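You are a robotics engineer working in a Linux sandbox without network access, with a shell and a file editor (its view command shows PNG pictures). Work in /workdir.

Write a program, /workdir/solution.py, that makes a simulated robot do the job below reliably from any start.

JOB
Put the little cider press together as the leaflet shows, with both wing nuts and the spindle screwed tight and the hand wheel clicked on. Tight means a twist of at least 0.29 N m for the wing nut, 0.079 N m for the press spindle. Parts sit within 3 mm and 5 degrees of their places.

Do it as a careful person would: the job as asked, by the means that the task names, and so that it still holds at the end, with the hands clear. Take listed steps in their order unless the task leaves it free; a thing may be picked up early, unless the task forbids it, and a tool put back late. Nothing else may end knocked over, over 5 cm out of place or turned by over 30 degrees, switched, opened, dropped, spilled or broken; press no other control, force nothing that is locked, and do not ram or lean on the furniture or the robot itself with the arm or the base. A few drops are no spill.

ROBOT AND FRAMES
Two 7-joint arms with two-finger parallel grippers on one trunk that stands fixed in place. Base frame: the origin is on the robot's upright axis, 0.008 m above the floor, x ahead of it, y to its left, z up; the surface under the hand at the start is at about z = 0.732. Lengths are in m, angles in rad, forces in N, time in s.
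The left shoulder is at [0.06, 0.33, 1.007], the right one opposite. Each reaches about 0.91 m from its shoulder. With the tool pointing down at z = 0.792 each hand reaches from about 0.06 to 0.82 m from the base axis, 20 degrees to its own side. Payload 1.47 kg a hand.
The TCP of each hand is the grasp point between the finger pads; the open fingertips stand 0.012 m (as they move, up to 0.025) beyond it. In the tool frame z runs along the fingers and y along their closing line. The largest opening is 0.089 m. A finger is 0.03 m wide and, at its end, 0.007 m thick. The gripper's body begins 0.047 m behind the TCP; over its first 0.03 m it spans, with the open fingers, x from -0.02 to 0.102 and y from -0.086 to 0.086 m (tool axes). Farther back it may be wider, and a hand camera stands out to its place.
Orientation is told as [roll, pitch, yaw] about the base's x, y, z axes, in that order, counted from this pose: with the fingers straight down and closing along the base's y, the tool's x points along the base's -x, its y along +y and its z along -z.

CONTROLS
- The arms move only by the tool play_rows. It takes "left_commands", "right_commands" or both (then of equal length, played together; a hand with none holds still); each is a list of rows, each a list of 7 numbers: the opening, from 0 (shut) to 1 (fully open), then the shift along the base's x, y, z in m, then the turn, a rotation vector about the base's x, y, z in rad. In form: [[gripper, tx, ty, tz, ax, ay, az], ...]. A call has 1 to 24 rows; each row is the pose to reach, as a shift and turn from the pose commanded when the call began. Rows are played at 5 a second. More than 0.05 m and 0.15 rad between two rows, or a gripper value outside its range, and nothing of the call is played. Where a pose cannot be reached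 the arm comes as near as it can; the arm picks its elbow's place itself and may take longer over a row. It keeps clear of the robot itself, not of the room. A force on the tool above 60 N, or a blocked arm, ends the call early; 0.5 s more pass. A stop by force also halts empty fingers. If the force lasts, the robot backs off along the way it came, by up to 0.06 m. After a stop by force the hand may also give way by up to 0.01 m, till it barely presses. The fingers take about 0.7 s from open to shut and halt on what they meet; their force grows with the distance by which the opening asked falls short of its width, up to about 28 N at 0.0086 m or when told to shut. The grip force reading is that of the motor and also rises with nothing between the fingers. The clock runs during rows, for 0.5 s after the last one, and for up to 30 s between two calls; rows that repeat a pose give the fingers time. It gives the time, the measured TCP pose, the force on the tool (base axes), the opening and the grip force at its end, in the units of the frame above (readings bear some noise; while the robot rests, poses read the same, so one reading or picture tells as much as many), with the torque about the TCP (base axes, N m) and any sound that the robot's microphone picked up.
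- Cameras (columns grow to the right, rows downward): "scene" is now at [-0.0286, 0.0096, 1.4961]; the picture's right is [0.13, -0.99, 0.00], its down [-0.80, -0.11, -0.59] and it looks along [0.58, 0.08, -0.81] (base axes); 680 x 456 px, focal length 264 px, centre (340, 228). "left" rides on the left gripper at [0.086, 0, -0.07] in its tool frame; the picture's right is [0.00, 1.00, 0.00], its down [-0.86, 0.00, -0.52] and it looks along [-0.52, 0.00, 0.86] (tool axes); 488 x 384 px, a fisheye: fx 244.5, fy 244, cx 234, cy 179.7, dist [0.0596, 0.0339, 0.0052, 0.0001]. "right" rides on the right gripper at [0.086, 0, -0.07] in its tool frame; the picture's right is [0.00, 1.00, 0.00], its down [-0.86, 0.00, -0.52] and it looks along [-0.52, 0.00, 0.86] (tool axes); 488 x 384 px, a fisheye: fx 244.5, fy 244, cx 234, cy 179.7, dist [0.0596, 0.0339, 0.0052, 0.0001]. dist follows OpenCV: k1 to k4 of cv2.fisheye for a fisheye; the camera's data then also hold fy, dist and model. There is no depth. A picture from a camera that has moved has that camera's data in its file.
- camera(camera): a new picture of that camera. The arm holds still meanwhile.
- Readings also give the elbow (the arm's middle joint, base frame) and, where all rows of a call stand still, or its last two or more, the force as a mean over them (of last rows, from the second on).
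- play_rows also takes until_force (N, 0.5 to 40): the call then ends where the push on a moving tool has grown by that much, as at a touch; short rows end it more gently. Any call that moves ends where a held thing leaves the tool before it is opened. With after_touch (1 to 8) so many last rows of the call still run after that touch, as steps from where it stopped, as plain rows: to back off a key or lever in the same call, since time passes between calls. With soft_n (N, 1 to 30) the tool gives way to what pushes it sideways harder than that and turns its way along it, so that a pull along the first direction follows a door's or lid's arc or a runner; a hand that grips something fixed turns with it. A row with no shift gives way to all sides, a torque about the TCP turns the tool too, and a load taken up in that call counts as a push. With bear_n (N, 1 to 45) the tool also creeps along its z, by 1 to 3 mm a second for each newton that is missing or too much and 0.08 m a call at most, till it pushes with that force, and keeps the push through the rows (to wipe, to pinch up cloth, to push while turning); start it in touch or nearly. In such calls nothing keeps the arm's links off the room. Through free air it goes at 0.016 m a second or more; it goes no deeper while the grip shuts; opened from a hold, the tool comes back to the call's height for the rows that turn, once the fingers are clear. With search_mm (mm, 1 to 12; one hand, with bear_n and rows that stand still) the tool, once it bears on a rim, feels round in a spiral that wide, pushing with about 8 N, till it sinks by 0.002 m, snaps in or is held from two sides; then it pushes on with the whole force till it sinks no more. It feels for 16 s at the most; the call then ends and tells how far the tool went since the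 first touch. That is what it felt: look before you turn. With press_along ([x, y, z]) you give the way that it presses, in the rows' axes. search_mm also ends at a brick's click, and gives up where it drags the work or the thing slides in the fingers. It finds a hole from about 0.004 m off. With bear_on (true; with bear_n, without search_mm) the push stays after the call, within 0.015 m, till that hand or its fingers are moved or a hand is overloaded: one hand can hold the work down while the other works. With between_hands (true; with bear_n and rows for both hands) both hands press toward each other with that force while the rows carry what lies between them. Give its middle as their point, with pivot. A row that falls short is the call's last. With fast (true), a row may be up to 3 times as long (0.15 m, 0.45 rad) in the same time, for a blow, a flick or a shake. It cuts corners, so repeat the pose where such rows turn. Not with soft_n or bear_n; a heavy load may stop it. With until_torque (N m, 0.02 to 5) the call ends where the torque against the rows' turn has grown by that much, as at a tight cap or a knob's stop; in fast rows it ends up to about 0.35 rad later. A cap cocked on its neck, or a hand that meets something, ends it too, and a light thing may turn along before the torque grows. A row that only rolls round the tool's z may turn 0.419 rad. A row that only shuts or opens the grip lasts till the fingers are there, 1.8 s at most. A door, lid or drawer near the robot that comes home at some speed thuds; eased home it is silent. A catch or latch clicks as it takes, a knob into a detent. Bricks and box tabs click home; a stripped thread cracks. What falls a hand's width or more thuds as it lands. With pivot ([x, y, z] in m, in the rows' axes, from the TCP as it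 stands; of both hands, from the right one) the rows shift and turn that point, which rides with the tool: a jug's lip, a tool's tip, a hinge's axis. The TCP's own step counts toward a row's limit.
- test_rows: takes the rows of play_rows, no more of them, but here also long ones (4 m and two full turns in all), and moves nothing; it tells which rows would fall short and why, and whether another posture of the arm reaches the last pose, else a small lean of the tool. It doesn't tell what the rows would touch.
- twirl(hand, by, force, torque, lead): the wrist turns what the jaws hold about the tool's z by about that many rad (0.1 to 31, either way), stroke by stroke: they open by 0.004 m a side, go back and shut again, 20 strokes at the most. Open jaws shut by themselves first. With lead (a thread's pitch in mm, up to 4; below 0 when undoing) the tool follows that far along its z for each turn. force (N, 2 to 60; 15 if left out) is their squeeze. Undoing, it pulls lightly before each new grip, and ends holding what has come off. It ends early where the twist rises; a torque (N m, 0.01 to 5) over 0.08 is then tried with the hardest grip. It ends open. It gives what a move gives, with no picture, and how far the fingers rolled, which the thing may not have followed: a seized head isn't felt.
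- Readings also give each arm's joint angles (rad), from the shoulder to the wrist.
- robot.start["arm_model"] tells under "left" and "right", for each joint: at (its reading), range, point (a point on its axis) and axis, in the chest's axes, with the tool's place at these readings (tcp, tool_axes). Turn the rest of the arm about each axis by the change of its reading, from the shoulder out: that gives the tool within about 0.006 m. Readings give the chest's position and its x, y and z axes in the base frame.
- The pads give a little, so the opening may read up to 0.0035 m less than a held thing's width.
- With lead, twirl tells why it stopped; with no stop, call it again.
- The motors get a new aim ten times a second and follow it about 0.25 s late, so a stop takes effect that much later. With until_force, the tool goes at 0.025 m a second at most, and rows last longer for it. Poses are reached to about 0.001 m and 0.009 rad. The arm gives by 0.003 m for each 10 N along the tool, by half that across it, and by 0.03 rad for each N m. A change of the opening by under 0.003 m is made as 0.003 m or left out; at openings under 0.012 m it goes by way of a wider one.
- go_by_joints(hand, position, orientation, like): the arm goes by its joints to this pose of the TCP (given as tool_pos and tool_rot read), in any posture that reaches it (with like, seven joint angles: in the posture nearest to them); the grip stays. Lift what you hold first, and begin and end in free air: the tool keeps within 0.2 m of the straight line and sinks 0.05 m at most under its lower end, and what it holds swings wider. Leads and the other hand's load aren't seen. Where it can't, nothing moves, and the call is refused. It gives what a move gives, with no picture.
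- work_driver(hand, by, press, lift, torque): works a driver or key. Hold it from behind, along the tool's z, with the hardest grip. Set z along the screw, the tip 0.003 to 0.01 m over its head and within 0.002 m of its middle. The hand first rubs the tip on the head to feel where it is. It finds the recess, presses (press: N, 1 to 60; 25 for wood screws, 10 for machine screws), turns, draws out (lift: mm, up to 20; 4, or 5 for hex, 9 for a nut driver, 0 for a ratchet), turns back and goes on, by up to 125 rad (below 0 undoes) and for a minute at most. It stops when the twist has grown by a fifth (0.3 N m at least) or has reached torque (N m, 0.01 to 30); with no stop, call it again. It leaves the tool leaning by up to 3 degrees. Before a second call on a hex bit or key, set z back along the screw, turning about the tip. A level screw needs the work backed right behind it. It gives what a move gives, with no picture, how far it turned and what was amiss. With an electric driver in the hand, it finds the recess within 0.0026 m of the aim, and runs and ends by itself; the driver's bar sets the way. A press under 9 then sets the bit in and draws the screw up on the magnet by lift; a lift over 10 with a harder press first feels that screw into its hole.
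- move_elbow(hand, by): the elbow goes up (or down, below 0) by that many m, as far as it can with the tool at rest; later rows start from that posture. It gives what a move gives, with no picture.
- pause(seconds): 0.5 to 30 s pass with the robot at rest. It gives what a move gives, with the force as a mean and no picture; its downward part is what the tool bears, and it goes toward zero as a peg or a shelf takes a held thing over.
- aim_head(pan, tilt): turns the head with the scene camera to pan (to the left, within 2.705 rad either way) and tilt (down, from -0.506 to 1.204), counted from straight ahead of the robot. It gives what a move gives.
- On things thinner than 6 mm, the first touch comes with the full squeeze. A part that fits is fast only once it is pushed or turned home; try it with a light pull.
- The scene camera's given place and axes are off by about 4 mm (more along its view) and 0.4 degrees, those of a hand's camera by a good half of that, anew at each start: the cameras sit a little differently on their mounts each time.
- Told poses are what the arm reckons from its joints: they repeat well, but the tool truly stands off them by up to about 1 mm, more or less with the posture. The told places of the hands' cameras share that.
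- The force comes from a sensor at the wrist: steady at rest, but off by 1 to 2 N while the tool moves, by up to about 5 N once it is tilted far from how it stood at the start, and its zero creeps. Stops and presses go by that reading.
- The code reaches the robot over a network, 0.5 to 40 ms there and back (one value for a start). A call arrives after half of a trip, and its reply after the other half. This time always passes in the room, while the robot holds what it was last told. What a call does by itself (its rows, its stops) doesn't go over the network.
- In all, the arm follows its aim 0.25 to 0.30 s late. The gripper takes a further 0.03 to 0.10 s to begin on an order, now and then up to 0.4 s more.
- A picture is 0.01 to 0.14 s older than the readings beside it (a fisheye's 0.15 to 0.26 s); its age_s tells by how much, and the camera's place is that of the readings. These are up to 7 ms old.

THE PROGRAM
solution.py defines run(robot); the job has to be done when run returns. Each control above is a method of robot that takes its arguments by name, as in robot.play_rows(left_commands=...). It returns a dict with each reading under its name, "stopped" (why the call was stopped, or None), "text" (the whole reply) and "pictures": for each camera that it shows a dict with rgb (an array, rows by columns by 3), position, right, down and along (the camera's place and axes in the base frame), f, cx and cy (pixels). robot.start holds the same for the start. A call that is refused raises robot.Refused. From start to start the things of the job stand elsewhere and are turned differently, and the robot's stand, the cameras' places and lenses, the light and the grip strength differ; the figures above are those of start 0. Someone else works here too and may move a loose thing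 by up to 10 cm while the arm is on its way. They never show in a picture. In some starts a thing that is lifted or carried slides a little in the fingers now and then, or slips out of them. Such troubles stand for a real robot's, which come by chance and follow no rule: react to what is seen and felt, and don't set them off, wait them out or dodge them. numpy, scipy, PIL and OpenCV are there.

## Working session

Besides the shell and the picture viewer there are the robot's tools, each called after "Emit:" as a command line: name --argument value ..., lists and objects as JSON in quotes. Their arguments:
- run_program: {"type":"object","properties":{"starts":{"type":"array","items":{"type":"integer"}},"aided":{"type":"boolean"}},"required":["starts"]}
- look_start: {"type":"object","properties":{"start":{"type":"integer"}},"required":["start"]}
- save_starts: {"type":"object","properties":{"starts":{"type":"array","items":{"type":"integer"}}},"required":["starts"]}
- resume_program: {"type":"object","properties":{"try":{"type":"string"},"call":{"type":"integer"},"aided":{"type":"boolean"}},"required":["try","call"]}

Start 0 reads:
time: 0.0
left_tool_pos: [0.291, 0.6575, 1.0534]
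left_tool_rot: [0.0, 0.0, 0.0]
left_wrist_force: [0.0, 0.0, 0.0]
left_torque: [0.0, 0.0, 0.0]
left_grip_width: 0.0888
left_grip_force: 0.1
left_joint angles: [-1.072, -0.267, 0.101, 2.068, 0.026, 1.34, 2.161]
left_elbow: [0.0521, 0.3039, 1.3031]
right_tool_pos: [0.4578, -0.0697, 1.0154]
right_tool_rot: [0.0, 0.0, 0.0]
right_wrist_force: [0.0, 0.0, 0.0]
right_torque: [0.0, 0.0, 0.0]
right_grip_width: 0.0888
right_grip_force: 0.0
right_joint angles: [0.48, -0.007, 0.099, 1.909, 0.0, 1.239, -2.562]
right_elbow: [0.1019, -0.3021, 1.2999]
chest position: [0.0001, 0.0001, 1.0071]
chest axes: [[1.0, -0.0001, 0.0], [0.0001, 1.0, 0.0], [0.0, 0.0, 1.0]]
head pan, tilt: [0.131, 0.939]
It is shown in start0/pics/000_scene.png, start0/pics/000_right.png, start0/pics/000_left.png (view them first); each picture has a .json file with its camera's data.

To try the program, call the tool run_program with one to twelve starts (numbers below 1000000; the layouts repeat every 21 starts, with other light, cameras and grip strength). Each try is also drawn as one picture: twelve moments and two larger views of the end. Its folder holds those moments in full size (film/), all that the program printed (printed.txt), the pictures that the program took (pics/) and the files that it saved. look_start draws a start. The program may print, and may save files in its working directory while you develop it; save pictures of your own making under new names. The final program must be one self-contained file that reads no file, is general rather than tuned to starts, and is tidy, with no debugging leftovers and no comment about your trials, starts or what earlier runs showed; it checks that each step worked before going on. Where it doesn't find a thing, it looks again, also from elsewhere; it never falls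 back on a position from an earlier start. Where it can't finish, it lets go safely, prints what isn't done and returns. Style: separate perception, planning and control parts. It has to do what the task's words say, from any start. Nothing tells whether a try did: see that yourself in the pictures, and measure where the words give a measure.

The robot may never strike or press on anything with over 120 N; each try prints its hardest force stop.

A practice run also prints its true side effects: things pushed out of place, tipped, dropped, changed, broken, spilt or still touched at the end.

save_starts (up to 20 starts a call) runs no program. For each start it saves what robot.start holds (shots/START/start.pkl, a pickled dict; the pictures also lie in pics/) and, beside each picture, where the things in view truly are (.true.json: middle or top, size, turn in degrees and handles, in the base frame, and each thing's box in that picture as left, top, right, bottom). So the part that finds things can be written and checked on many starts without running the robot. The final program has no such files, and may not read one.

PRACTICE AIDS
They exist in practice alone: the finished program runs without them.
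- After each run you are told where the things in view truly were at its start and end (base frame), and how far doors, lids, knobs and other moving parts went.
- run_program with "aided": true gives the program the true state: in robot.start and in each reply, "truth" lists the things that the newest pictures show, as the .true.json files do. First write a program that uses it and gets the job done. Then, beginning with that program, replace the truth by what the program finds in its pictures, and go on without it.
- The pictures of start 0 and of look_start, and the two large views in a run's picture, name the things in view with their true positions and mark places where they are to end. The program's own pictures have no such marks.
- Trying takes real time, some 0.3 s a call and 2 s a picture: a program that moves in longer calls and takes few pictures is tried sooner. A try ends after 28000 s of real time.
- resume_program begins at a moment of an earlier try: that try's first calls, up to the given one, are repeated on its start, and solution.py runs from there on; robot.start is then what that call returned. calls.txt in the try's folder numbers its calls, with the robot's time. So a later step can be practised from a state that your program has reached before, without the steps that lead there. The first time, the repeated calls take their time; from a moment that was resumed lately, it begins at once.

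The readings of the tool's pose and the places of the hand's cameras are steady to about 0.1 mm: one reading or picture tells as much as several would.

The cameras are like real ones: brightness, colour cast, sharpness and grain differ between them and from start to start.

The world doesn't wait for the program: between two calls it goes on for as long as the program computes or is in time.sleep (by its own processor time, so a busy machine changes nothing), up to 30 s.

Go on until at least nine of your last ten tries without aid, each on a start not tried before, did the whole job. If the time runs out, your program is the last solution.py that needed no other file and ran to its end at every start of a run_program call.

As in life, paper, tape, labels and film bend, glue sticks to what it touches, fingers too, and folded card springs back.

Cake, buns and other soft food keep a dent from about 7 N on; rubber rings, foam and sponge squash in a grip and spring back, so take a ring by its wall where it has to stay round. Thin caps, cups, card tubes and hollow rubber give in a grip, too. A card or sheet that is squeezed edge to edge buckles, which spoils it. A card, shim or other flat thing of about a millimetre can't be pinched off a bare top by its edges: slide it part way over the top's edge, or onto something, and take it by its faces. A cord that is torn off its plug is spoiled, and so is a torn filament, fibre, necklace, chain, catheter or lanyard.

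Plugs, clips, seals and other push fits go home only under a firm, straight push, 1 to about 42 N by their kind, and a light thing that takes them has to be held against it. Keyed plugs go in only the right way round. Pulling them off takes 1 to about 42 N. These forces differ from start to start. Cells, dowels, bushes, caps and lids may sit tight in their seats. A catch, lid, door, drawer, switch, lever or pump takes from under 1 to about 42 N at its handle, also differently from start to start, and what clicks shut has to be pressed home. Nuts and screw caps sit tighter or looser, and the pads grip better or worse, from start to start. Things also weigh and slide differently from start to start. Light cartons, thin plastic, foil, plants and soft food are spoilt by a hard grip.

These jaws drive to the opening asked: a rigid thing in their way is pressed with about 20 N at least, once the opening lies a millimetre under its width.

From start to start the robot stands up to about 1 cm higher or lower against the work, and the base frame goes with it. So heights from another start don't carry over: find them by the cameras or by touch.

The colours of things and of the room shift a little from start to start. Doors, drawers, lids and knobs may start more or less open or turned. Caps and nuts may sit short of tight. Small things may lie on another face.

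```bash
cd /workdir; ls -laR . | head -50; cat start0/pics/*.json; nproc; free -g
```

```text
.:
total 16
drwxr-xr-x  4 agent agent 4096 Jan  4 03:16 .
drwxr-xr-x 22 root  root  4096 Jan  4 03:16 ..
drwxr-xr-x  2 agent agent 4096 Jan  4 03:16 pics
drwxr-xr-x  3 agent agent 4096 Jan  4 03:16 start0

./pics:
total 8
drwxr-xr-x 2 agent agent 4096 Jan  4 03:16 .
drwxr-xr-x 4 agent agent 4096 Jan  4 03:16 ..

./start0:
total 12
drwxr-xr-x 3 agent agent 4096 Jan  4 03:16 .
drwxr-xr-x 4 agent agent 4096 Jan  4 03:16 ..
drwxr-xr-x 2 agent agent 4096 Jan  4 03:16 pics

./start0/pics:
total 932
drwxr-xr-x 2 agent agent   4096 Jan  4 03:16 .
drwxr-xr-x 3 agent agent   4096 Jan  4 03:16 ..
-rw-r--r-- 1 agent agent    268 Jan  1  1970 000_left.json
-rw-r--r-- 1 agent agent 227344 Jan  1  1970 000_left.png
-rw-r--r-- 1 agent agent    267 Jan  1  1970 000_right.json
-rw-r--r-- 1 agent agent 240520 Jan  1  1970 000_right.png
-rw-r--r-- 1 agent agent    198 Jan  1  1970 000_scene.json
-rw-r--r-- 1 agent agent 459756 Jan  1  1970 000_scene.png
{"position": [0.2047, 0.6565, 1.1247], "right": [-0.0005, 1.0, 0.0006], "down": [0.8566, 0.0001, 0.516], "along": [0.516, 0.0007, -0.8566], "f": 244.5, "cx": 234.0, "cy": 179.7, "fy": 244.0, "dist": [0.0596, 0.0339, 0.0052, 0.0001], "model": "fisheye", "age_s": 0.213}{"position": [0.3715, -0.0685, 1.0859], "right": [0.0009, 1.0, 0.0005], "down": [0.8564, -0.001, 0.5163], "along": [0.5163, 0.0, -0.8564], "f": 244.5, "cx": 234.0, "cy": 179.7, "fy": 244.0, "dist": [0.0596, 0.0339, 0.0052, 0.0001], "model": "fisheye", "age_s": 0.213}{"position": [-0.0286, 0.0096, 1.4961], "right": [0.1306, -0.9914, 0.0], "down": [-0.8005, -0.1055, -0.5899], "along": [0.5849, 0.077, -0.8074], "f": 263.9, "cx": 340.0, "cy": 228.0, "age_s": 0.031}2
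               total        used        free      shared  buff/cache   available
Mem:               3           0           3           0           0           3
Swap:              0           0           0
```

View /workdir/start0/pics/000_scene.png

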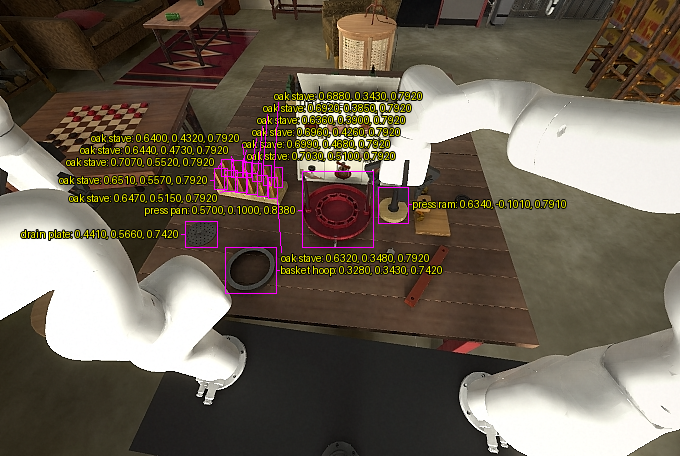

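View /workdir/start0/pics/000_right.png

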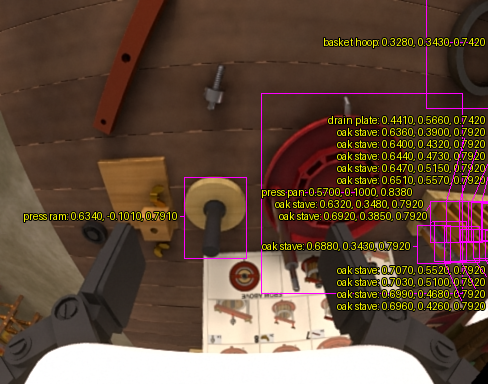

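View /workdir/start0/pics/000_left.png

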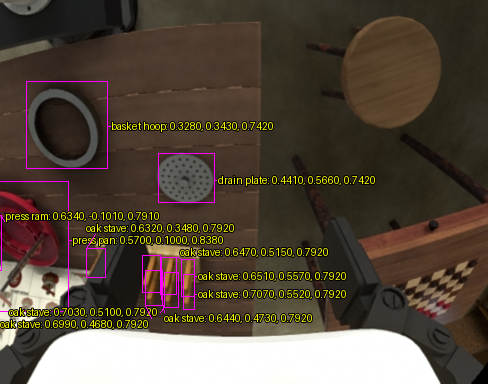

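Emit:
save_starts --starts '[0,1,2,3,4,5,6,7,8,9,10,11,12,13,14,15,16,17,18,19]'

```text
shots/0: start.pkl, pics/000_scene.true.json, pics/000_right.true.json, pics/000_left.true.json
shots/1: start.pkl, pics/000_scene.true.json, pics/000_right.true.json, pics/000_left.true.json
shots/2: start.pkl, pics/000_scene.true.json, pics/000_right.true.json, pics/000_left.true.json
shots/3: start.pkl, pics/000_scene.true.json, pics/000_right.true.json, pics/000_left.true.json
shots/4: start.pkl, pics/000_scene.true.json, pics/000_right.true.json, pics/000_left.true.json
shots/5: start.pkl, pics/000_scene.true.json, pics/000_right.true.json, pics/000_left.true.json
shots/6: start.pkl, pics/000_scene.true.json, pics/000_right.true.json, pics/000_left.true.json
shots/7: start.pkl, pics/000_scene.true.json, pics/000_right.true.json, pics/000_left.true.json
shots/8: start.pkl, pics/000_scene.true.json, pics/000_right.true.json, pics/000_left.true.json
shots/9: start.pkl, pics/000_scene.true.json, pics/000_right.true.json, pics/000_left.true.json
shots/10: start.pkl, pics/000_scene.true.json, pics/000_right.true.json, pics/000_left.true.json
shots/11: start.pkl, pics/000_scene.true.json, pics/000_right.true.json, pics/000_left.true.json
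shots/12: start.pkl, pics/000_scene.true.json, pics/000_right.true.json, pics/000_left.true.json
shots/13: start.pkl, pics/000_scene.true.json, pics/000_right.true.json, pics/000_left.true.json
shots/14: start.pkl, pics/000_scene.true.json, pics/000_right.true.json, pics/000_left.true.json
shots/15: start.pkl, pics/000_scene.true.json, pics/000_right.true.json, pics/000_left.true.json
shots/16: start.pkl, pics/000_scene.true.json, pics/000_right.true.json, pics/000_left.true.json
shots/17: start.pkl, pics/000_scene.true.json, pics/000_right.true.json, pics/000_left.true.json
shots/18: start.pkl, pics/000_scene.true.json, pics/000_right.true.json, pics/000_left.true.json
shots/19: start.pkl, pics/000_scene.true.json, pics/000_right.true.json, pics/000_left.true.json
```

Emit:
look_start --start 1

```text
time: 0.0
left_tool_pos: [0.3338, 0.622, 1.0299]
left_tool_rot: [0.0, 0.0, 0.002]
left_wrist_force: [0.0, 0.0, 0.0]
left_torque: [0.0, 0.0, 0.0]
left_grip_width: 0.089
left_grip_force: 0.0
left_joint angles: [-0.73, -0.265, -0.079, 2.135, -0.023, 1.272, 2.346]
left_elbow: [0.038, 0.316, 1.3031]
right_tool_pos: [0.3767, -0.1067, 1.1103]
right_tool_rot: [0.0, 0.0, 0.0]
right_wrist_force: [0.0, 0.0, 0.0]
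right_torque: [0.0, 0.0, 0.0]
right_grip_width: 0.089
right_grip_force: 0.0
right_joint angles: [0.876, -0.304, -0.215, 1.934, -0.065, 1.508, -2.466]
right_elbow: [0.0439, -0.367, 1.3022]
chest position: [-0.0, -0.0, 1.0071]
chest axes: [[1.0, 0.0, 0.0], [0.0, 1.0, 0.0], [0.0, 0.0, 1.0]]
head pan, tilt: [0.124, 0.901]
pictures: runs/002_start1/pics/000_scene.png, runs/002_start1/pics/000_right.png, runs/002_start1/pics/000_left.png
```

```bash
cd /workdir; ls shots/0 shots/0/pics; cat shots/0/pics/000_scene.true.json; echo; cat shots/0/pics/000_right.true.json | head -c 3000; python3 -c "
import pickle
d=pickle.load(open('shots/0/start.pkl','rb'))
for k,v in d.items():
    if k=='pictures':
        for c,p in v.items(): print(c,{a:(b if a!='rgb' else b.shape) for a,b in p.items()})
    else: print(k,repr(v))
"; python3 -V; pip list 2>/dev/null
```

```text
shots/0:
pics
start.pkl

shots/0/pics:
000_left.json
000_left.png
000_left.true.json
000_right.json
000_right.png
000_right.true.json
000_scene.json
000_scene.png
000_scene.true.json
{"time_s": 0.0, "things": [{"name": "press pan", "centre": [0.57, 0.1, 0.838], "size": [0.25, 0.273, 0.212], "yaw": -85.0, "tilt": 0, "foot_top_z": [0.732, 0.944], "box": [302, 171, 373, 247]}, {"name": "oak stave", "centre": [0.651, 0.557, 0.792], "size": [0.01, 0.026, 0.1], "yaw": -95.0, "tilt": 0, "foot_top_z": [0.742, 0.842], "box": [214, 168, 227, 189]}, {"name": "oak stave", "centre": [0.707, 0.552, 0.792], "size": [0.01, 0.026, 0.1], "yaw": -95.0, "tilt": 0, "foot_top_z": [0.742, 0.842], "box": [221, 159, 233, 176]}, {"name": "oak stave", "centre": [0.647, 0.515, 0.792], "size": [0.01, 0.026, 0.1], "yaw": -95.0, "tilt": 0, "foot_top_z": [0.742, 0.842], "box": [224, 170, 237, 191]}, {"name": "oak stave", "centre": [0.703, 0.51, 0.792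], "size": [0.01, 0.026, 0.1], "yaw": -95.0, "tilt": 0, "foot_top_z": [0.742, 0.842], "box": [231, 160, 243, 177]}, {"name": "oak stave", "centre": [0.644, 0.473, 0.792], "size": [0.01, 0.026, 0.1], "yaw": -95.0, "tilt": 0, "foot_top_z": [0.742, 0.842], "box": [235, 172, 247, 192]}, {"name": "oak stave", "centre": [0.699, 0.468, 0.792], "size": [0.01, 0.026, 0.1], "yaw": -95.0, "tilt": 0, "foot_top_z": [0.742, 0.842], "box": [242, 162, 251, 177]}, {"name": "oak stave", "centre": [0.64, 0.432, 0.792], "size": [0.01, 0.026, 0.1], "yaw": -95.0, "tilt": 0, "foot_top_z": [0.742, 0.842], "box": [246, 173, 257, 194]}, {"name": "oak stave", "centre": [0.696, 0.426, 0.792], "size": [0.01, 0.026, 0.1], "yaw": -95.0, "tilt": 0, "foot_top_z": [0.742, 0.842], "box": [252, 163, 261, 181]}, {"name": "oak stave", "centre": [0.636, 0.39, 0.792], "size": [0.01, 0.026, 0.1], "yaw": -95.0, "tilt": 0, "foot_top_z": [0.742, 0.842], "box": [257, 175, 267, 196]}, {"name": "oak stave", "centre": [0.692, 0.385, 0.792], "size": [0.01, 0.026, 0.1], "yaw": -95.0, "tilt": 0, "foot_top_z": [0.742, 0.842], "box": [263, 165, 271, 185]}, {"name": "oak stave", "centre": [0.632, 0.348, 0.792], "size": [0.01, 0.026, 0.1], "yaw": -95.0, "tilt": 0, "foot_top_z": [0.742, 0.842], "box": [268, 177, 277, 198]}, {"name": "oak stave", "centre": [0.688, 0.343, 0.792], "size": [0.01, 0.026, 0.1], "yaw": -95.0, "tilt": 0, "foot_top_z": [0.742, 0.842], "box": [274, 167, 282, 187]}, {"name": "drain plate", "centre": [0.441, 0.566, 0.742], "size": [0.107, 0.107, 0.02], "yaw": 25.0, "tilt": 0, "foot_top_z": [0.732, 0.752], "box": [185, 221, 217, 247]}, {"name": "basket hoop", "centre": [0.328, 0.343, 0.742], "size": [0.153, 0.153, 0.02], "yaw": 34.0, "tilt": 0, "foot_top_z": [0.732, 0.753], "box": [225, 247, 276, 293]}, {"name":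 "press ram", "centre": [0.634, -0.101, 0.791], "size": [0.107, 0.107, 0.118], "yaw": -87.0, "tilt": 0, "foot_top_z": [0.732, 0.85], "box": [378, 187, 408, 223]}]}
{"time_s": 0.0, "things": [{"name": "press pan", "centre": [0.57, 0.1, 0.838], "size": [0.25, 0.273, 0.212], "yaw": -85.0, "tilt": 0, "foot_top_z": [0.732, 0.944], "box": [261, 93, 462, 293]}, {"name": "oak stave", "centre": [0.651, 0.557, 0.792], "size": [0.01, 0.026, 0.1], "yaw": -95.0, "tilt": 0, "foot_top_z": [0.742, 0.842], "box": [491, 203, 525, 241]}, {"name": "oak stave", "centre": [0.707, 0.552, 0.792], "size": [0.01, 0.026, 0.1], "yaw": -95.0, "tilt": 0, "foot_top_z": [0.742, 0.842], "box": [485, 230, 510, 258]}, {"name": "oak stave", "centre": [0.647, 0.515, 0.792], "size": [0.01, 0.026, 0.1], "yaw": -95.0, "tilt": 0, "foot_top_z": [0.742, 0.842], "box": [481, 203, 516, 240]}, {"name": "oak stave", "centre": [0.703, 0.51, 0.792], "size": [0.01, 0.026, 0.1], "yaw": -95.0, "tilt": 0, "foot_top_z": [0.742, 0.842], "box": [473, 229, 500, 258]}, {"name": "oak stave", "centre": [0.644, 0.473, 0.792], "size": [0.01, 0.026, 0.1], "yaw": -95.0, "tilt": 0, "foot_top_z": [0.742, 0.842], "box": [471, 202, 505, 241]}, {"name": "oak stave", "centre": [0.699, 0.468, 0.792], "size": [0.01, 0.026, 0.1], "yaw": -95.0, "tilt": 0, "foot_top_z": [0.742, 0.842], "box": [460, 229, 490, 260]}, {"name": "oak stave", "centre": [0.64, 0.432, 0.792], "size": [0.01, 0.026, 0.1], "yaw": -95.0, "tilt": 0, "foot_top_z": [0.742, 0.842], "box": [459, 201, 494, 241]}, {"name": "oak stave", "centre": [0.696, 0.426, 0.792], "size": [0.01, 0.026, 0.1], "yaw": -95.0, "tilt": 0, "foot_top_z": [0.742, 0.842], "box": [444, 226, 479, 262]}, {"name": "oak stave", "centre": [0.636, 0.39, 0.792], "size": [0.01, 0.026, 0.1], "yaw": -95.0, "tilt":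 0, "foot_top_z": [0.742, 0.842], "box": [446, 201, 482, 242]}, {"name": "oak stave", "centre": [0.692, 0.385, 0.792], "size": [0.01, 0.026, 0.1], "yaw": -95.0, "tilt": 0, "foot_top_z": [0.742, 0.842], "box": [434, 221, 466, 261]}, {"name": "oak stave", "centre": [0.632, 0.348, 0.792], "size": [0.01, 0.026, 0.1], "yaw": -95.0, "tilt": 0, "foot_top_z": [0.742, 0.842], "box": [430, 201, 468, 242]}, {"name": "oak stave", "centre": [0.688, 0.343, 0.792], "size": [0.01, 0.026, 0.1], "yaw": -95.0, "tilt": 0, "foot_top_z": [0.742, 0.842], "box": [417, 225, 450, 263]}, {"name": "drain plate", "centre": [0.441, 0.566, 0.742], "size": [0.107, 0.107, 0.02], "yaw": 25.0, "tilt": 0, "foot_top_z": [0.732, 0.752], "box": [508, 92, 551, 150]}, {"name": "basket hoop", "centre": [0.328, 0.343, 0.742], "size": [0.153, 0.153, 0.02], "yaw": 34.0, "tilt": 0, "foot_top_z": [0.732, 0.753], "box": [426, -25, 536, 108]}, {"name": "press ram", "centre": [0.634, -0.101, 0.791], "size": [0.107, 0.107, 0.118], "yaw": -87.0, "tilt": 0, "foot_top_z": [0.732, 0.85], "box": [184, 177, 246, 258]}]}stopped None
text 'time: 0.0\nleft_tool_pos: [0.291, 0.6575, 1.0534]\nleft_tool_rot: [0.0, 0.0, 0.0]\nleft_wrist_force: [0.0, 0.0, 0.0]\nleft_torque: [0.0, 0.0, 0.0]\nleft_grip_width: 0.0888\nleft_grip_force: 0.1\nleft_joint angles: [-1.072, -0.267, 0.101, 2.068, 0.026, 1.34, 2.161]\nleft_elbow: [0.0521, 0.3039, 1.3031]\nright_tool_pos: [0.4578, -0.0697, 1.0154]\nright_tool_rot: [0.0, 0.0, 0.0]\nright_wrist_force: [0.0, 0.0, 0.0]\nright_torque: [0.0, 0.0, 0.0]\nright_grip_width: 0.0888\nright_grip_force: 0.0\nright_joint angles: [0.48, -0.007, 0.099, 1.909, 0.0, 1.239, -2.562]\nright_elbow: [0.1019, -0.3021, 1.2999]\nchest position: [0.0001, 0.0001, 1.0071]\nchest axes: [[1.0, -0.0001, 0.0], [0.0001, 1.0, 0.0],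 [0.0, 0.0, 1.0]]\nhead pan, tilt: [0.131, 0.939]'
time 0.0
left_tool_pos [0.291, 0.6575, 1.0534]
left_tool_rot [0.0, 0.0, 0.0]
left_wrist_force [0.0, 0.0, 0.0]
left_torque [0.0, 0.0, 0.0]
left_grip_width 0.0888
left_grip_force 0.1
left_joint angles [-1.072, -0.267, 0.101, 2.068, 0.026, 1.34, 2.161]
left_elbow [0.0521, 0.3039, 1.3031]
right_tool_pos [0.4578, -0.0697, 1.0154]
right_tool_rot [0.0, 0.0, 0.0]
right_wrist_force [0.0, 0.0, 0.0]
right_torque [0.0, 0.0, 0.0]
right_grip_width 0.0888
right_grip_force 0.0
right_joint angles [0.48, -0.007, 0.099, 1.909, 0.0, 1.239, -2.562]
right_elbow [0.1019, -0.3021, 1.2999]
chest position [0.0001, 0.0001, 1.0071]
chest axes [[1.0, -0.0001, 0.0], [0.0001, 1.0, 0.0], [0.0, 0.0, 1.0]]
head pan, tilt [0.131, 0.939]
scene {'position': array([-0.0286,  0.0096,  1.4961]), 'right': array([ 0.1306, -0.9914,  0.    ]), 'down': array([-0.8005, -0.1055, -0.5899]), 'along': array([ 0.5849,  0.077 , -0.8074]), 'f': 263.9, 'cx': 340.0, 'cy': 228.0, 'age_s': 0.031, 'rgb': (456, 680, 3)}
right {'position': array([ 0.3715, -0.0685,  1.0859]), 'right': array([9.e-04, 1.e+00, 5.e-04]), 'down': array([ 0.8564, -0.001 ,  0.5163]), 'along': array([ 0.5163,  0.    , -0.8564]), 'f': 244.5, 'cx': 234.0, 'cy': 179.7, 'fy': 244.0, 'dist': array([0.0596, 0.0339, 0.0052, 0.0001]), 'model': 'fisheye', 'age_s': 0.213, 'rgb': (384, 488, 3)}
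left {'position': array([0.2047, 0.6565, 1.1247]), 'right': array([-5.e-04,  1.e+00,  6.e-04]), 'down': array([8.566e-01, 1.000e-04, 5.160e-01]), 'along': array([ 5.160e-01,  7.000e-04, -8.566e-01]), 'f': 244.5, 'cx': 234.0, 'cy': 179.7, 'fy': 244.0, 'dist': array([0.0596, 0.0339, 0.0052, 0.0001]), 'model': 'fisheye', 'age_s': 0.213, 'rgb': (384, 488, 3)}
arm_model {'left': {'at': [-1.07198, -0.26721, 0.10071, 2.06769, 0.02705, 1.33971, 2.16142], 'range': [[-3.05433, 3.05433], [-2.02458, 2.05949], [-3.05433, 3.05433], [-0.05236, 3.15905], [-3.05433, 3.05433], [-1.65806, 3.10669], [-3.05433, 3.05433]], 'point': [[0.06, 0.33, 0.0], [0.06, 0.33, 0.0], [0.023, 0.2621, 0.2826], [0.0517, 0.3038, 0.2964], [0.2488, 0.5945, 0.2934], [0.2488, 0.5945, 0.2934], [0.291, 0.6576, 0.1964]], 'axis': [[0.0, 0.0, -1.0], [-0.8782, 0.4783, 0.0], [0.1263, 0.2318, -0.9645], [-0.8274, 0.5611, 0.0265], [-0.5413, -0.809, 0.229], [-0.8311, 0.5561, 0.0003], [0.0002, -0.0002, 1.0]], 'slides': [False, False, False, False, False, False, False], 'tcp': [0.291, 0.6577, 0.0466], 'tool_axes': [[-1.0, -0.0009, 0.0002], [-0.0009, 1.0, 0.0002], [-0.0002, 0.0002, -1.0]]}, 'right': {'at': [0.48066, -0.0075, 0.09879, 1.90904, 0.0007, 1.23971, -2.56197], 'range': [[-3.05433, 3.05433], [-2.02458, 2.05949], [-3.05433, 3.05433], [-0.05236, 3.15905], [-3.05433, 3.05433], [-1.65806, 3.10669], [-3.05433, 3.05433]], 'point': [[0.06, -0.33, 0.0], [0.06, -0.33, 0.0], [0.0581, -0.331, 0.293], [0.102, -0.3023, 0.2934], [0.3942, -0.1112, 0.2554], [0.3942, -0.1112, 0.2554], [0.4578, -0.0696, 0.1584]], 'axis': [[0.0, 0.0, 1.0], [-0.4623, 0.8867, 0.0], [-0.0066, -0.0034, 1.0], [-0.5475, 0.8368, -0.0007], [0.7916, 0.5176, -0.3249], [-0.5473, 0.837, 0.0], [0.0002, 0.0001, -1.0]], 'slides': [False, False, False, False, False, False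, False], 'tcp': [0.4578, -0.0695, 0.0086], 'tool_axes': [[-1.0, 0.0005, -0.0002], [0.0005, 1.0, 0.0001], [0.0002, 0.0001, -1.0]]}}
Python 3.13.15
```

View /workdir/runs/002_start1/pics/000_scene.png

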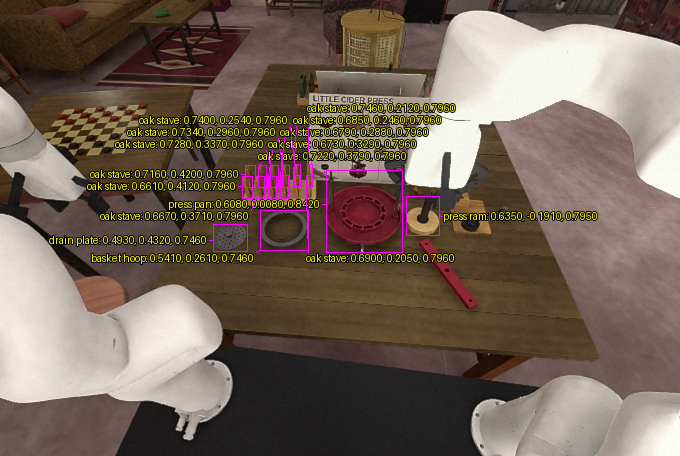

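View /workdir/tmp/m0.png

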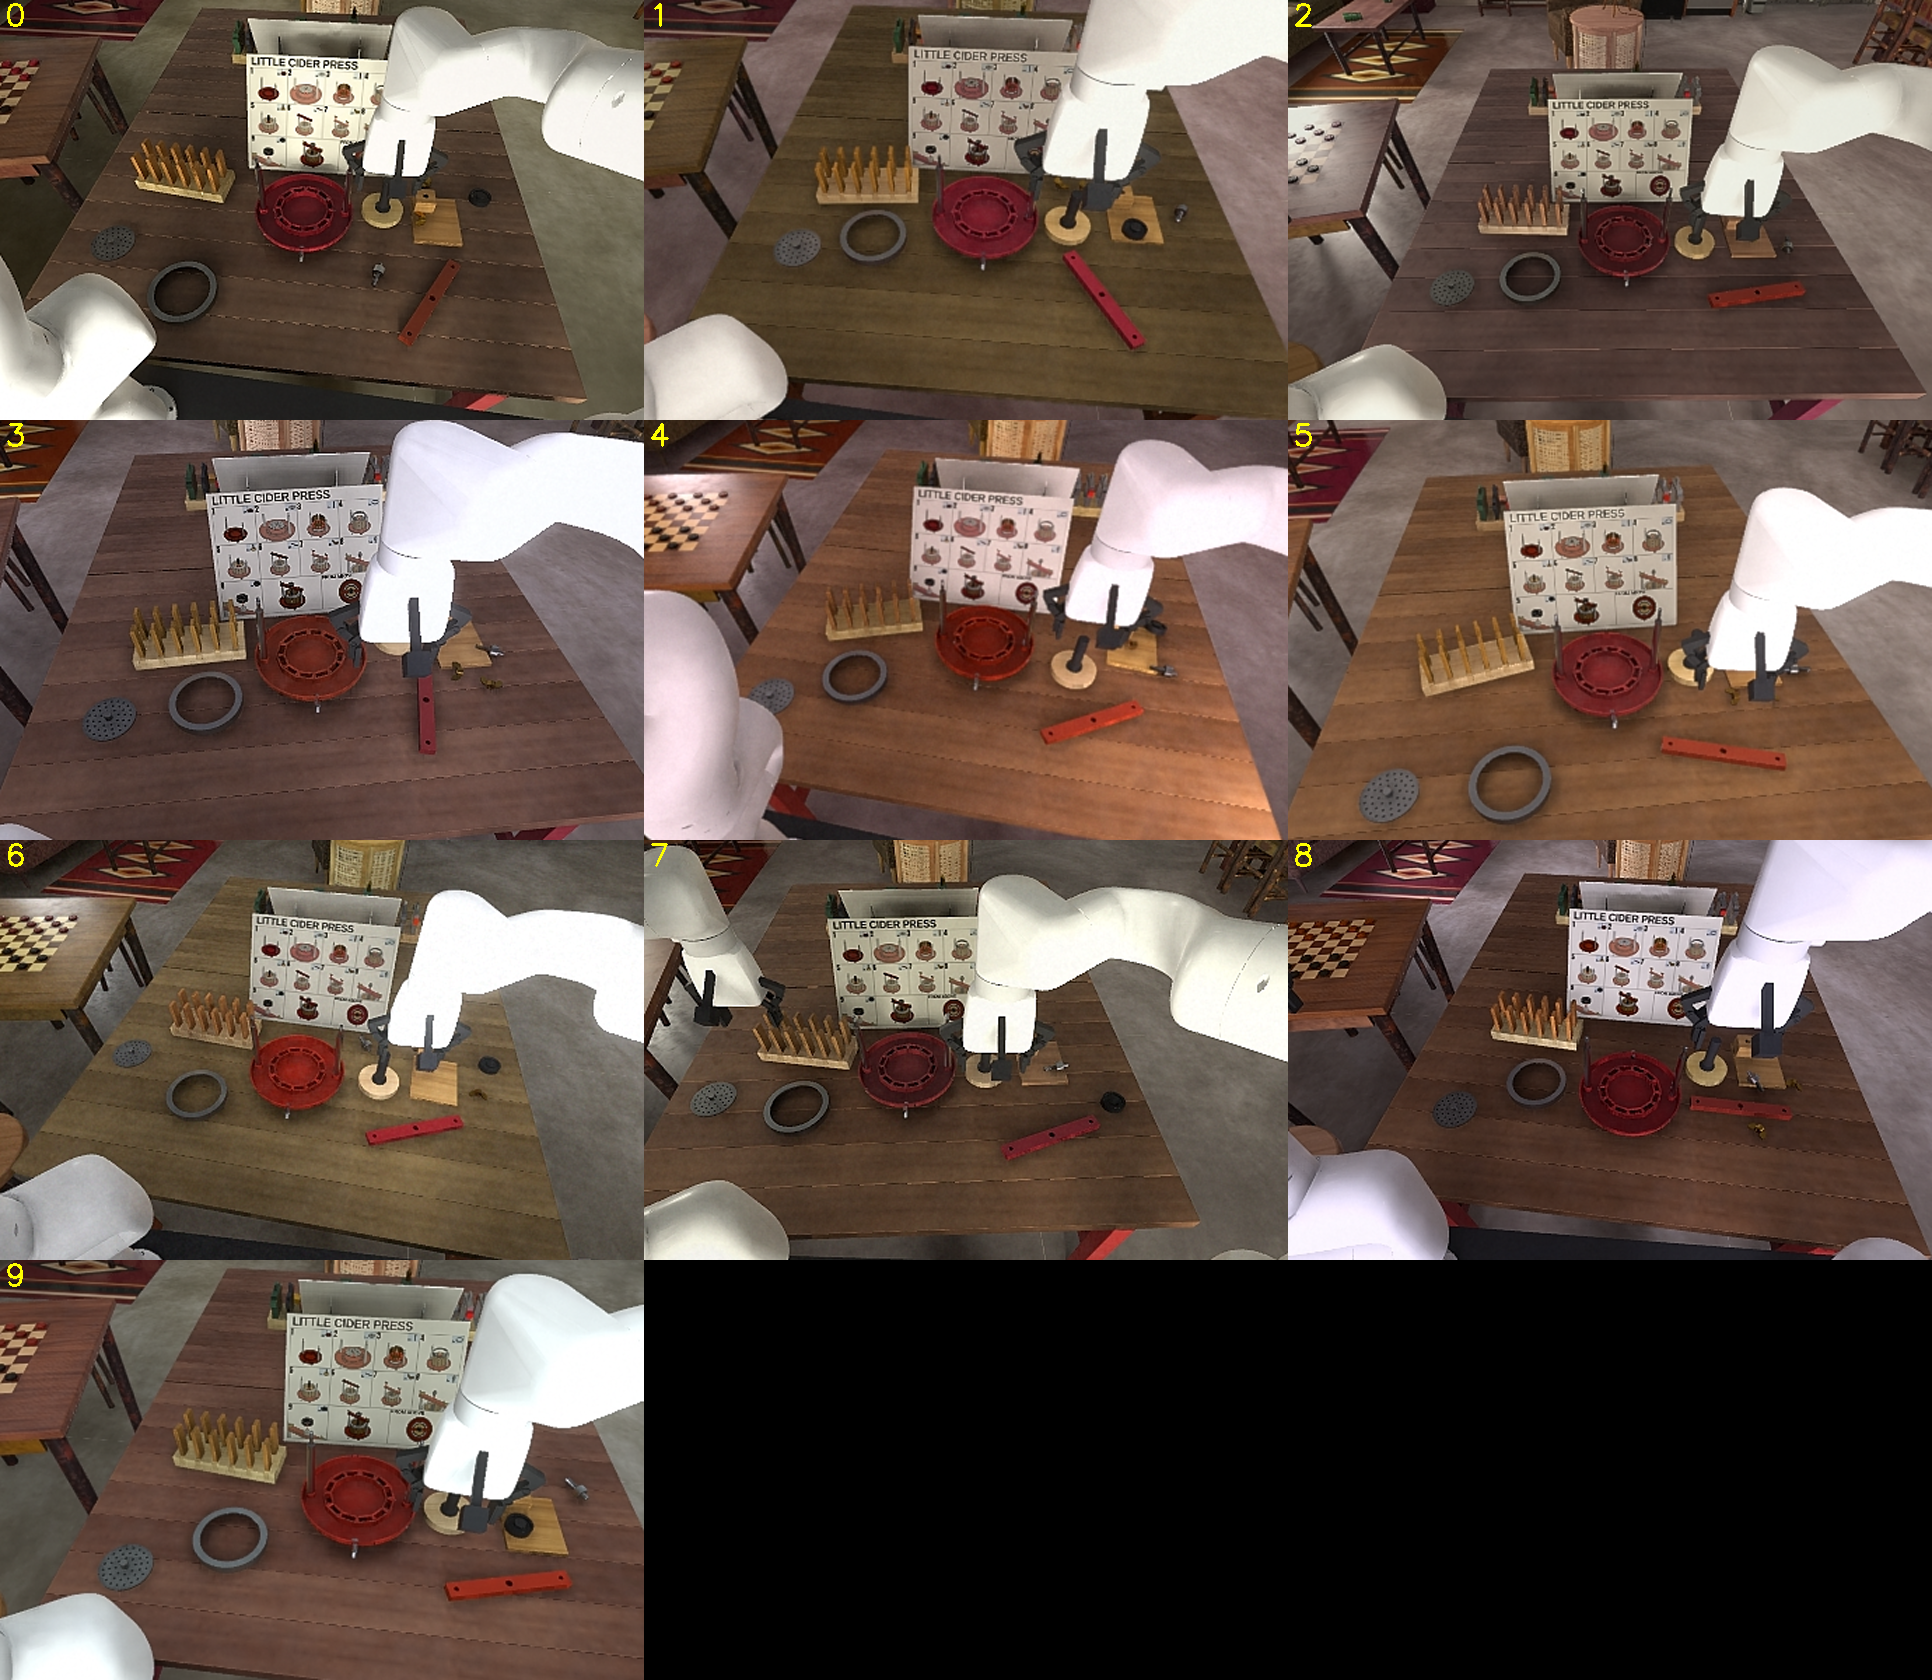

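View /workdir/tmp/m1.png

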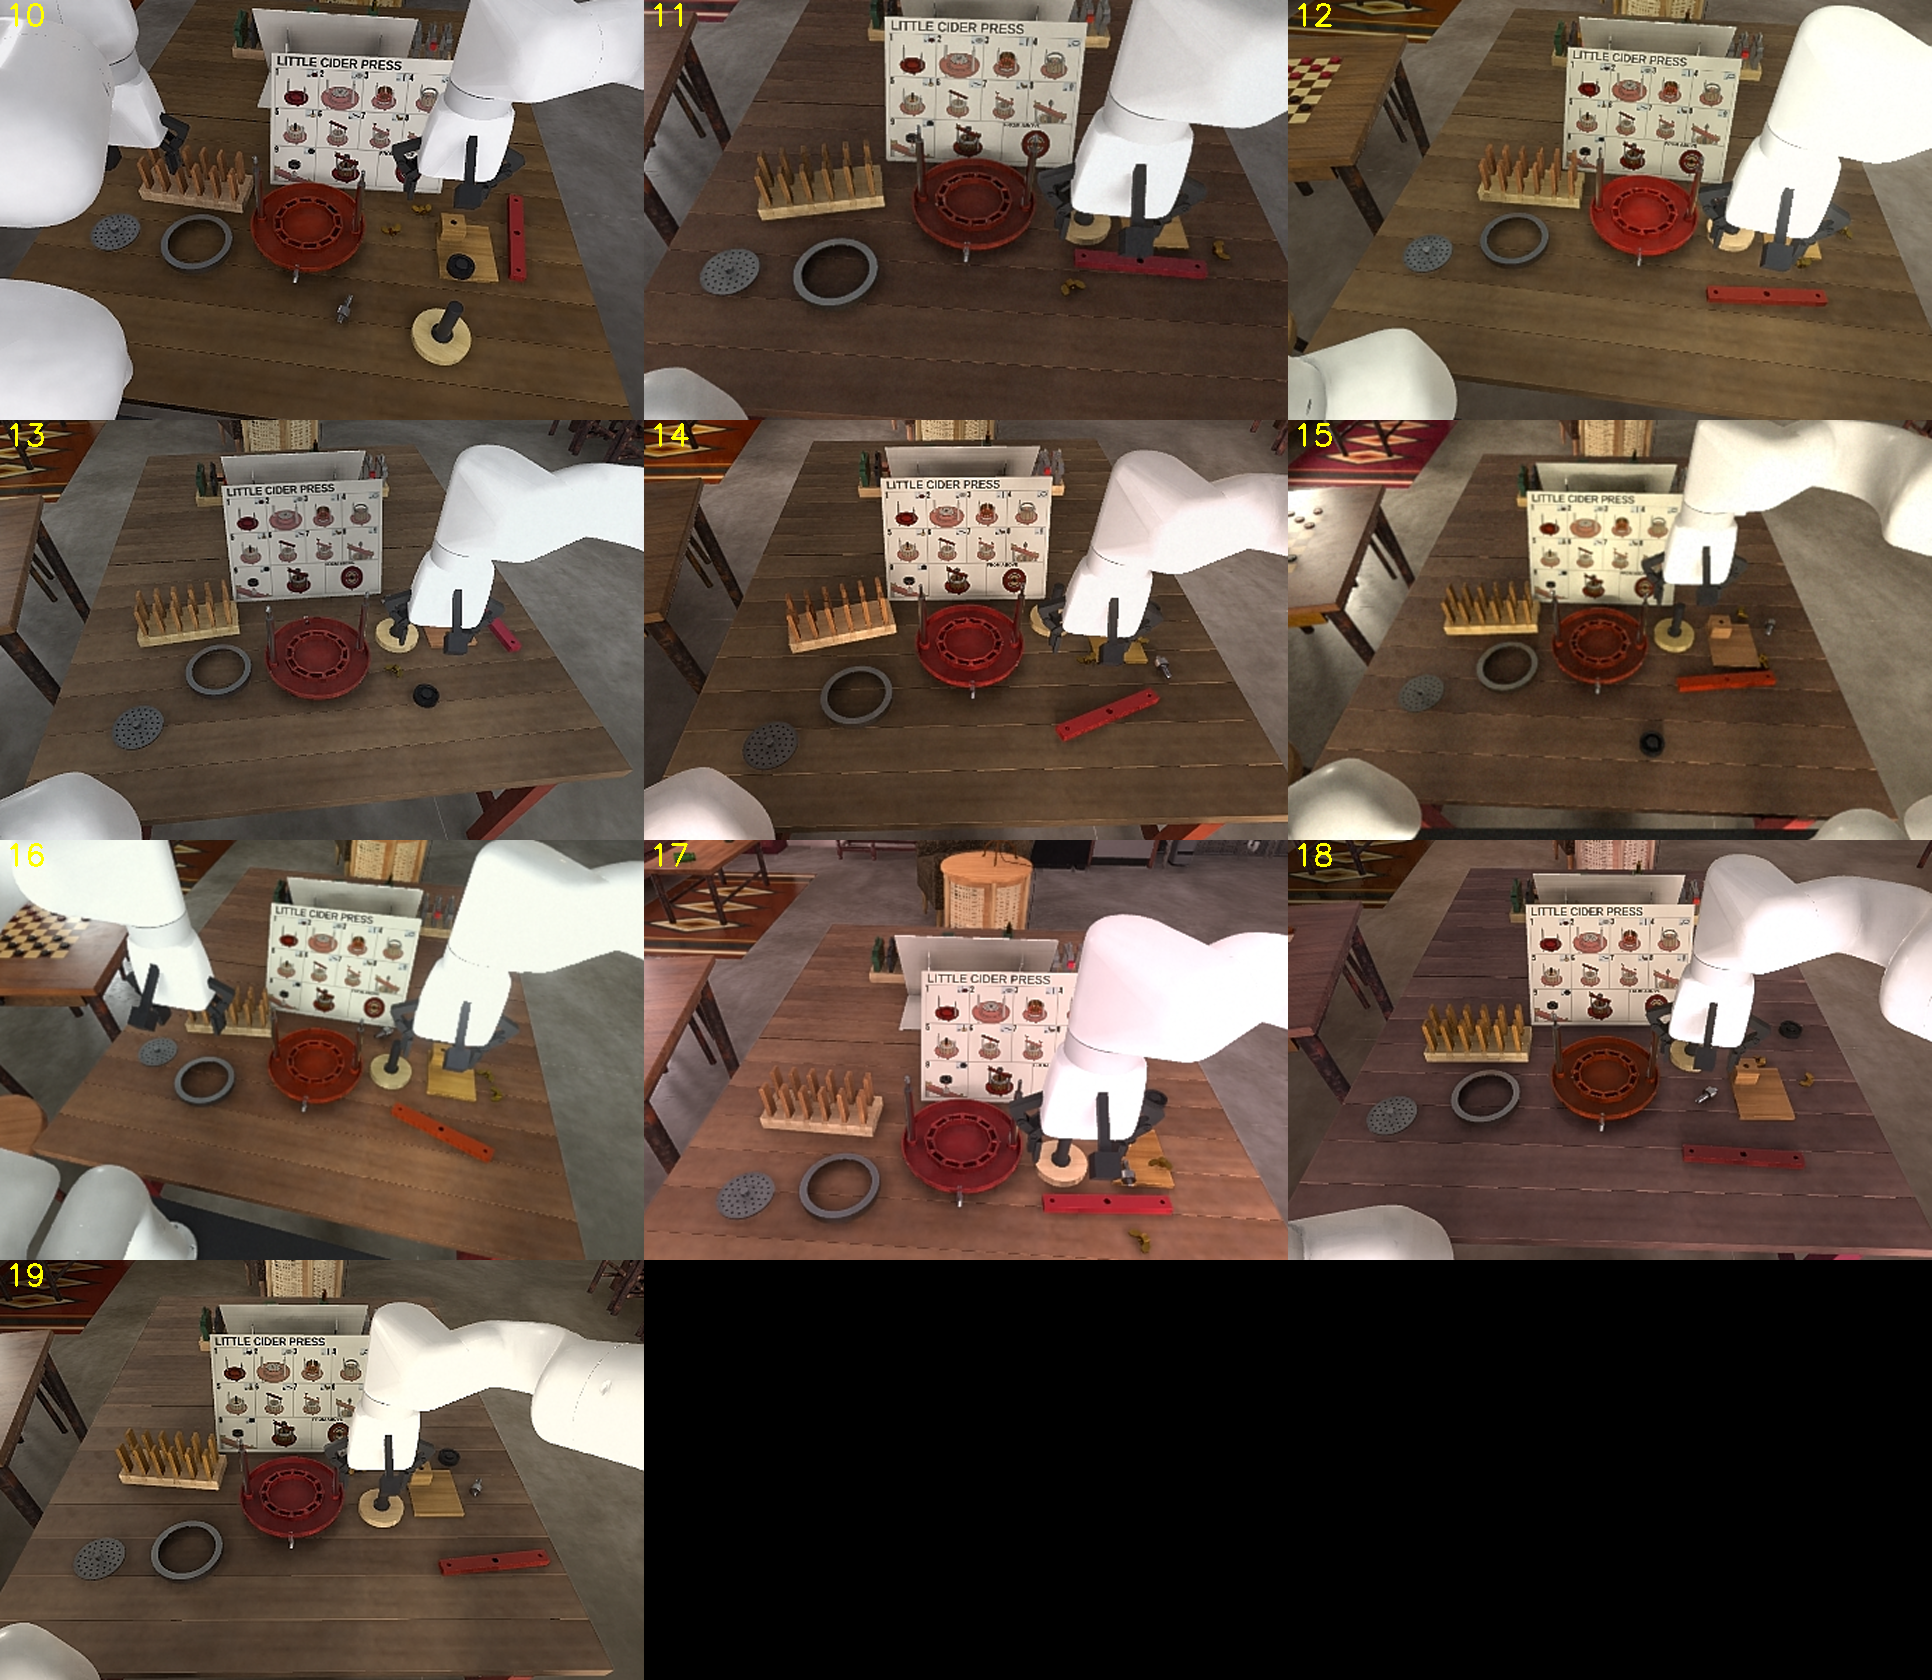

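```bash
cd /workdir; mkdir -p dev; cat > dev/base0.py <<'EOF'
import json, pickle, time
import numpy as np, cv2
from scipy.spatial.transform import Rotation as Rot
R0=np.diag([-1.,1,-1])
def rpy(r=0,p=0,y=0): return Rot.from_euler('xyz',[r,p,y]).as_matrix()@R0
def to_rpy(R): return Rot.from_matrix(R@R0).as_euler('xyz')
class B:
    def __init__(s,robot):
        s.r=robot; s.last=dict(robot.start); s.grip={'left':1.,'right':1.}; s.n=0
    def up(s,res):
        s.last.update(res); return res
    def pose(s,h):
        return np.array(s.last[h+'_tool_pos']), rpy(*s.last[h+'_tool_rot'])
    def move(s,h,p=None,R=None,g=None,step=0.04,rstep=0.13,**kw):
        p0,Ra=s.pose(h)
        p=p0 if p is None else np.array(p,float); R=Ra if R is None else R
        if g is not None: s.grip[h]=g
        d=p-p0; w=Rot.from_matrix(R@Ra.T).as_rotvec()
        n=max(1,int(np.ceil(max(np.linalg.norm(d)/step,np.linalg.norm(w)/rstep))))
        done=0
        while done<n:
            k=min(24,n-done)
            rows=[[s.grip[h],*(d*i/n),*(w*i/n)] for i in range(1,k+1)]
            res=s.up(s.r.play_rows(**{h+'_commands':[[float(x) for x in r] for r in rows]},**kw))
            done+=k
            if res['stopped']: print('stopped',res['stopped']); break
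        return res
    def shot(s,c,name):
        res=s.up(s.r.camera(camera=c)); p=res['pictures'][c]
        d=dict(p); d['truth']=res.get('truth'); d['read']={k:v for k,v in res.items() if k not in('pictures','truth')}
        pickle.dump(d,open(name+'.pkl','wb'))
        return res
    def cam_at(s,h,target,dist,pitch=0,yaw=0):
        R=rpy(0,pitch,yaw); al=R@np.array([-.516,0,.8566]); c=np.array(target)-al*dist
        return s.move(h,c-R@np.array([.086,0,-.07]),R)
EOF
cat dev/base0.py > solution.py; cat >> solution.py <<'EOF'
def run(robot):
    import os; print(os.getcwd(), os.listdir('.'))
    b=B(robot)
    print(robot.start.keys())
    print(robot.start.get('truth'))
    r=b.move('right',[0.45,-0.07,1.1]); print(r['text']); print(r.keys())
    for i,(y,z) in enumerate([(0.1,0.86)]):
        r=b.cam_at('right',[0.83,y,z],0.38,-0.3); print(r['text'])
        r=b.shot('right','leaf%d'%i); print(r['text']); print(r.get('truth'))
    r=b.move('right',[0.45,-0.25,1.05],rpy())
    r=b.shot('right','parts0'); print([t['name'] for t in r['truth']])
    r=b.move('right',[0.55,-0.3,0.9],rpy())
    r=b.shot('right','parts1'); print(r['truth'])
    r=b.move('right',[0.45,-0.15,0.9],rpy())
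    r=b.shot('right','parts2'); print(r['truth'])
    r=b.move('right',[0.35,-0.55,1.05],rpy())
    r=b.shot('scene','scene1'); print(r['truth'])
EOF
```

```text
(no output)
```

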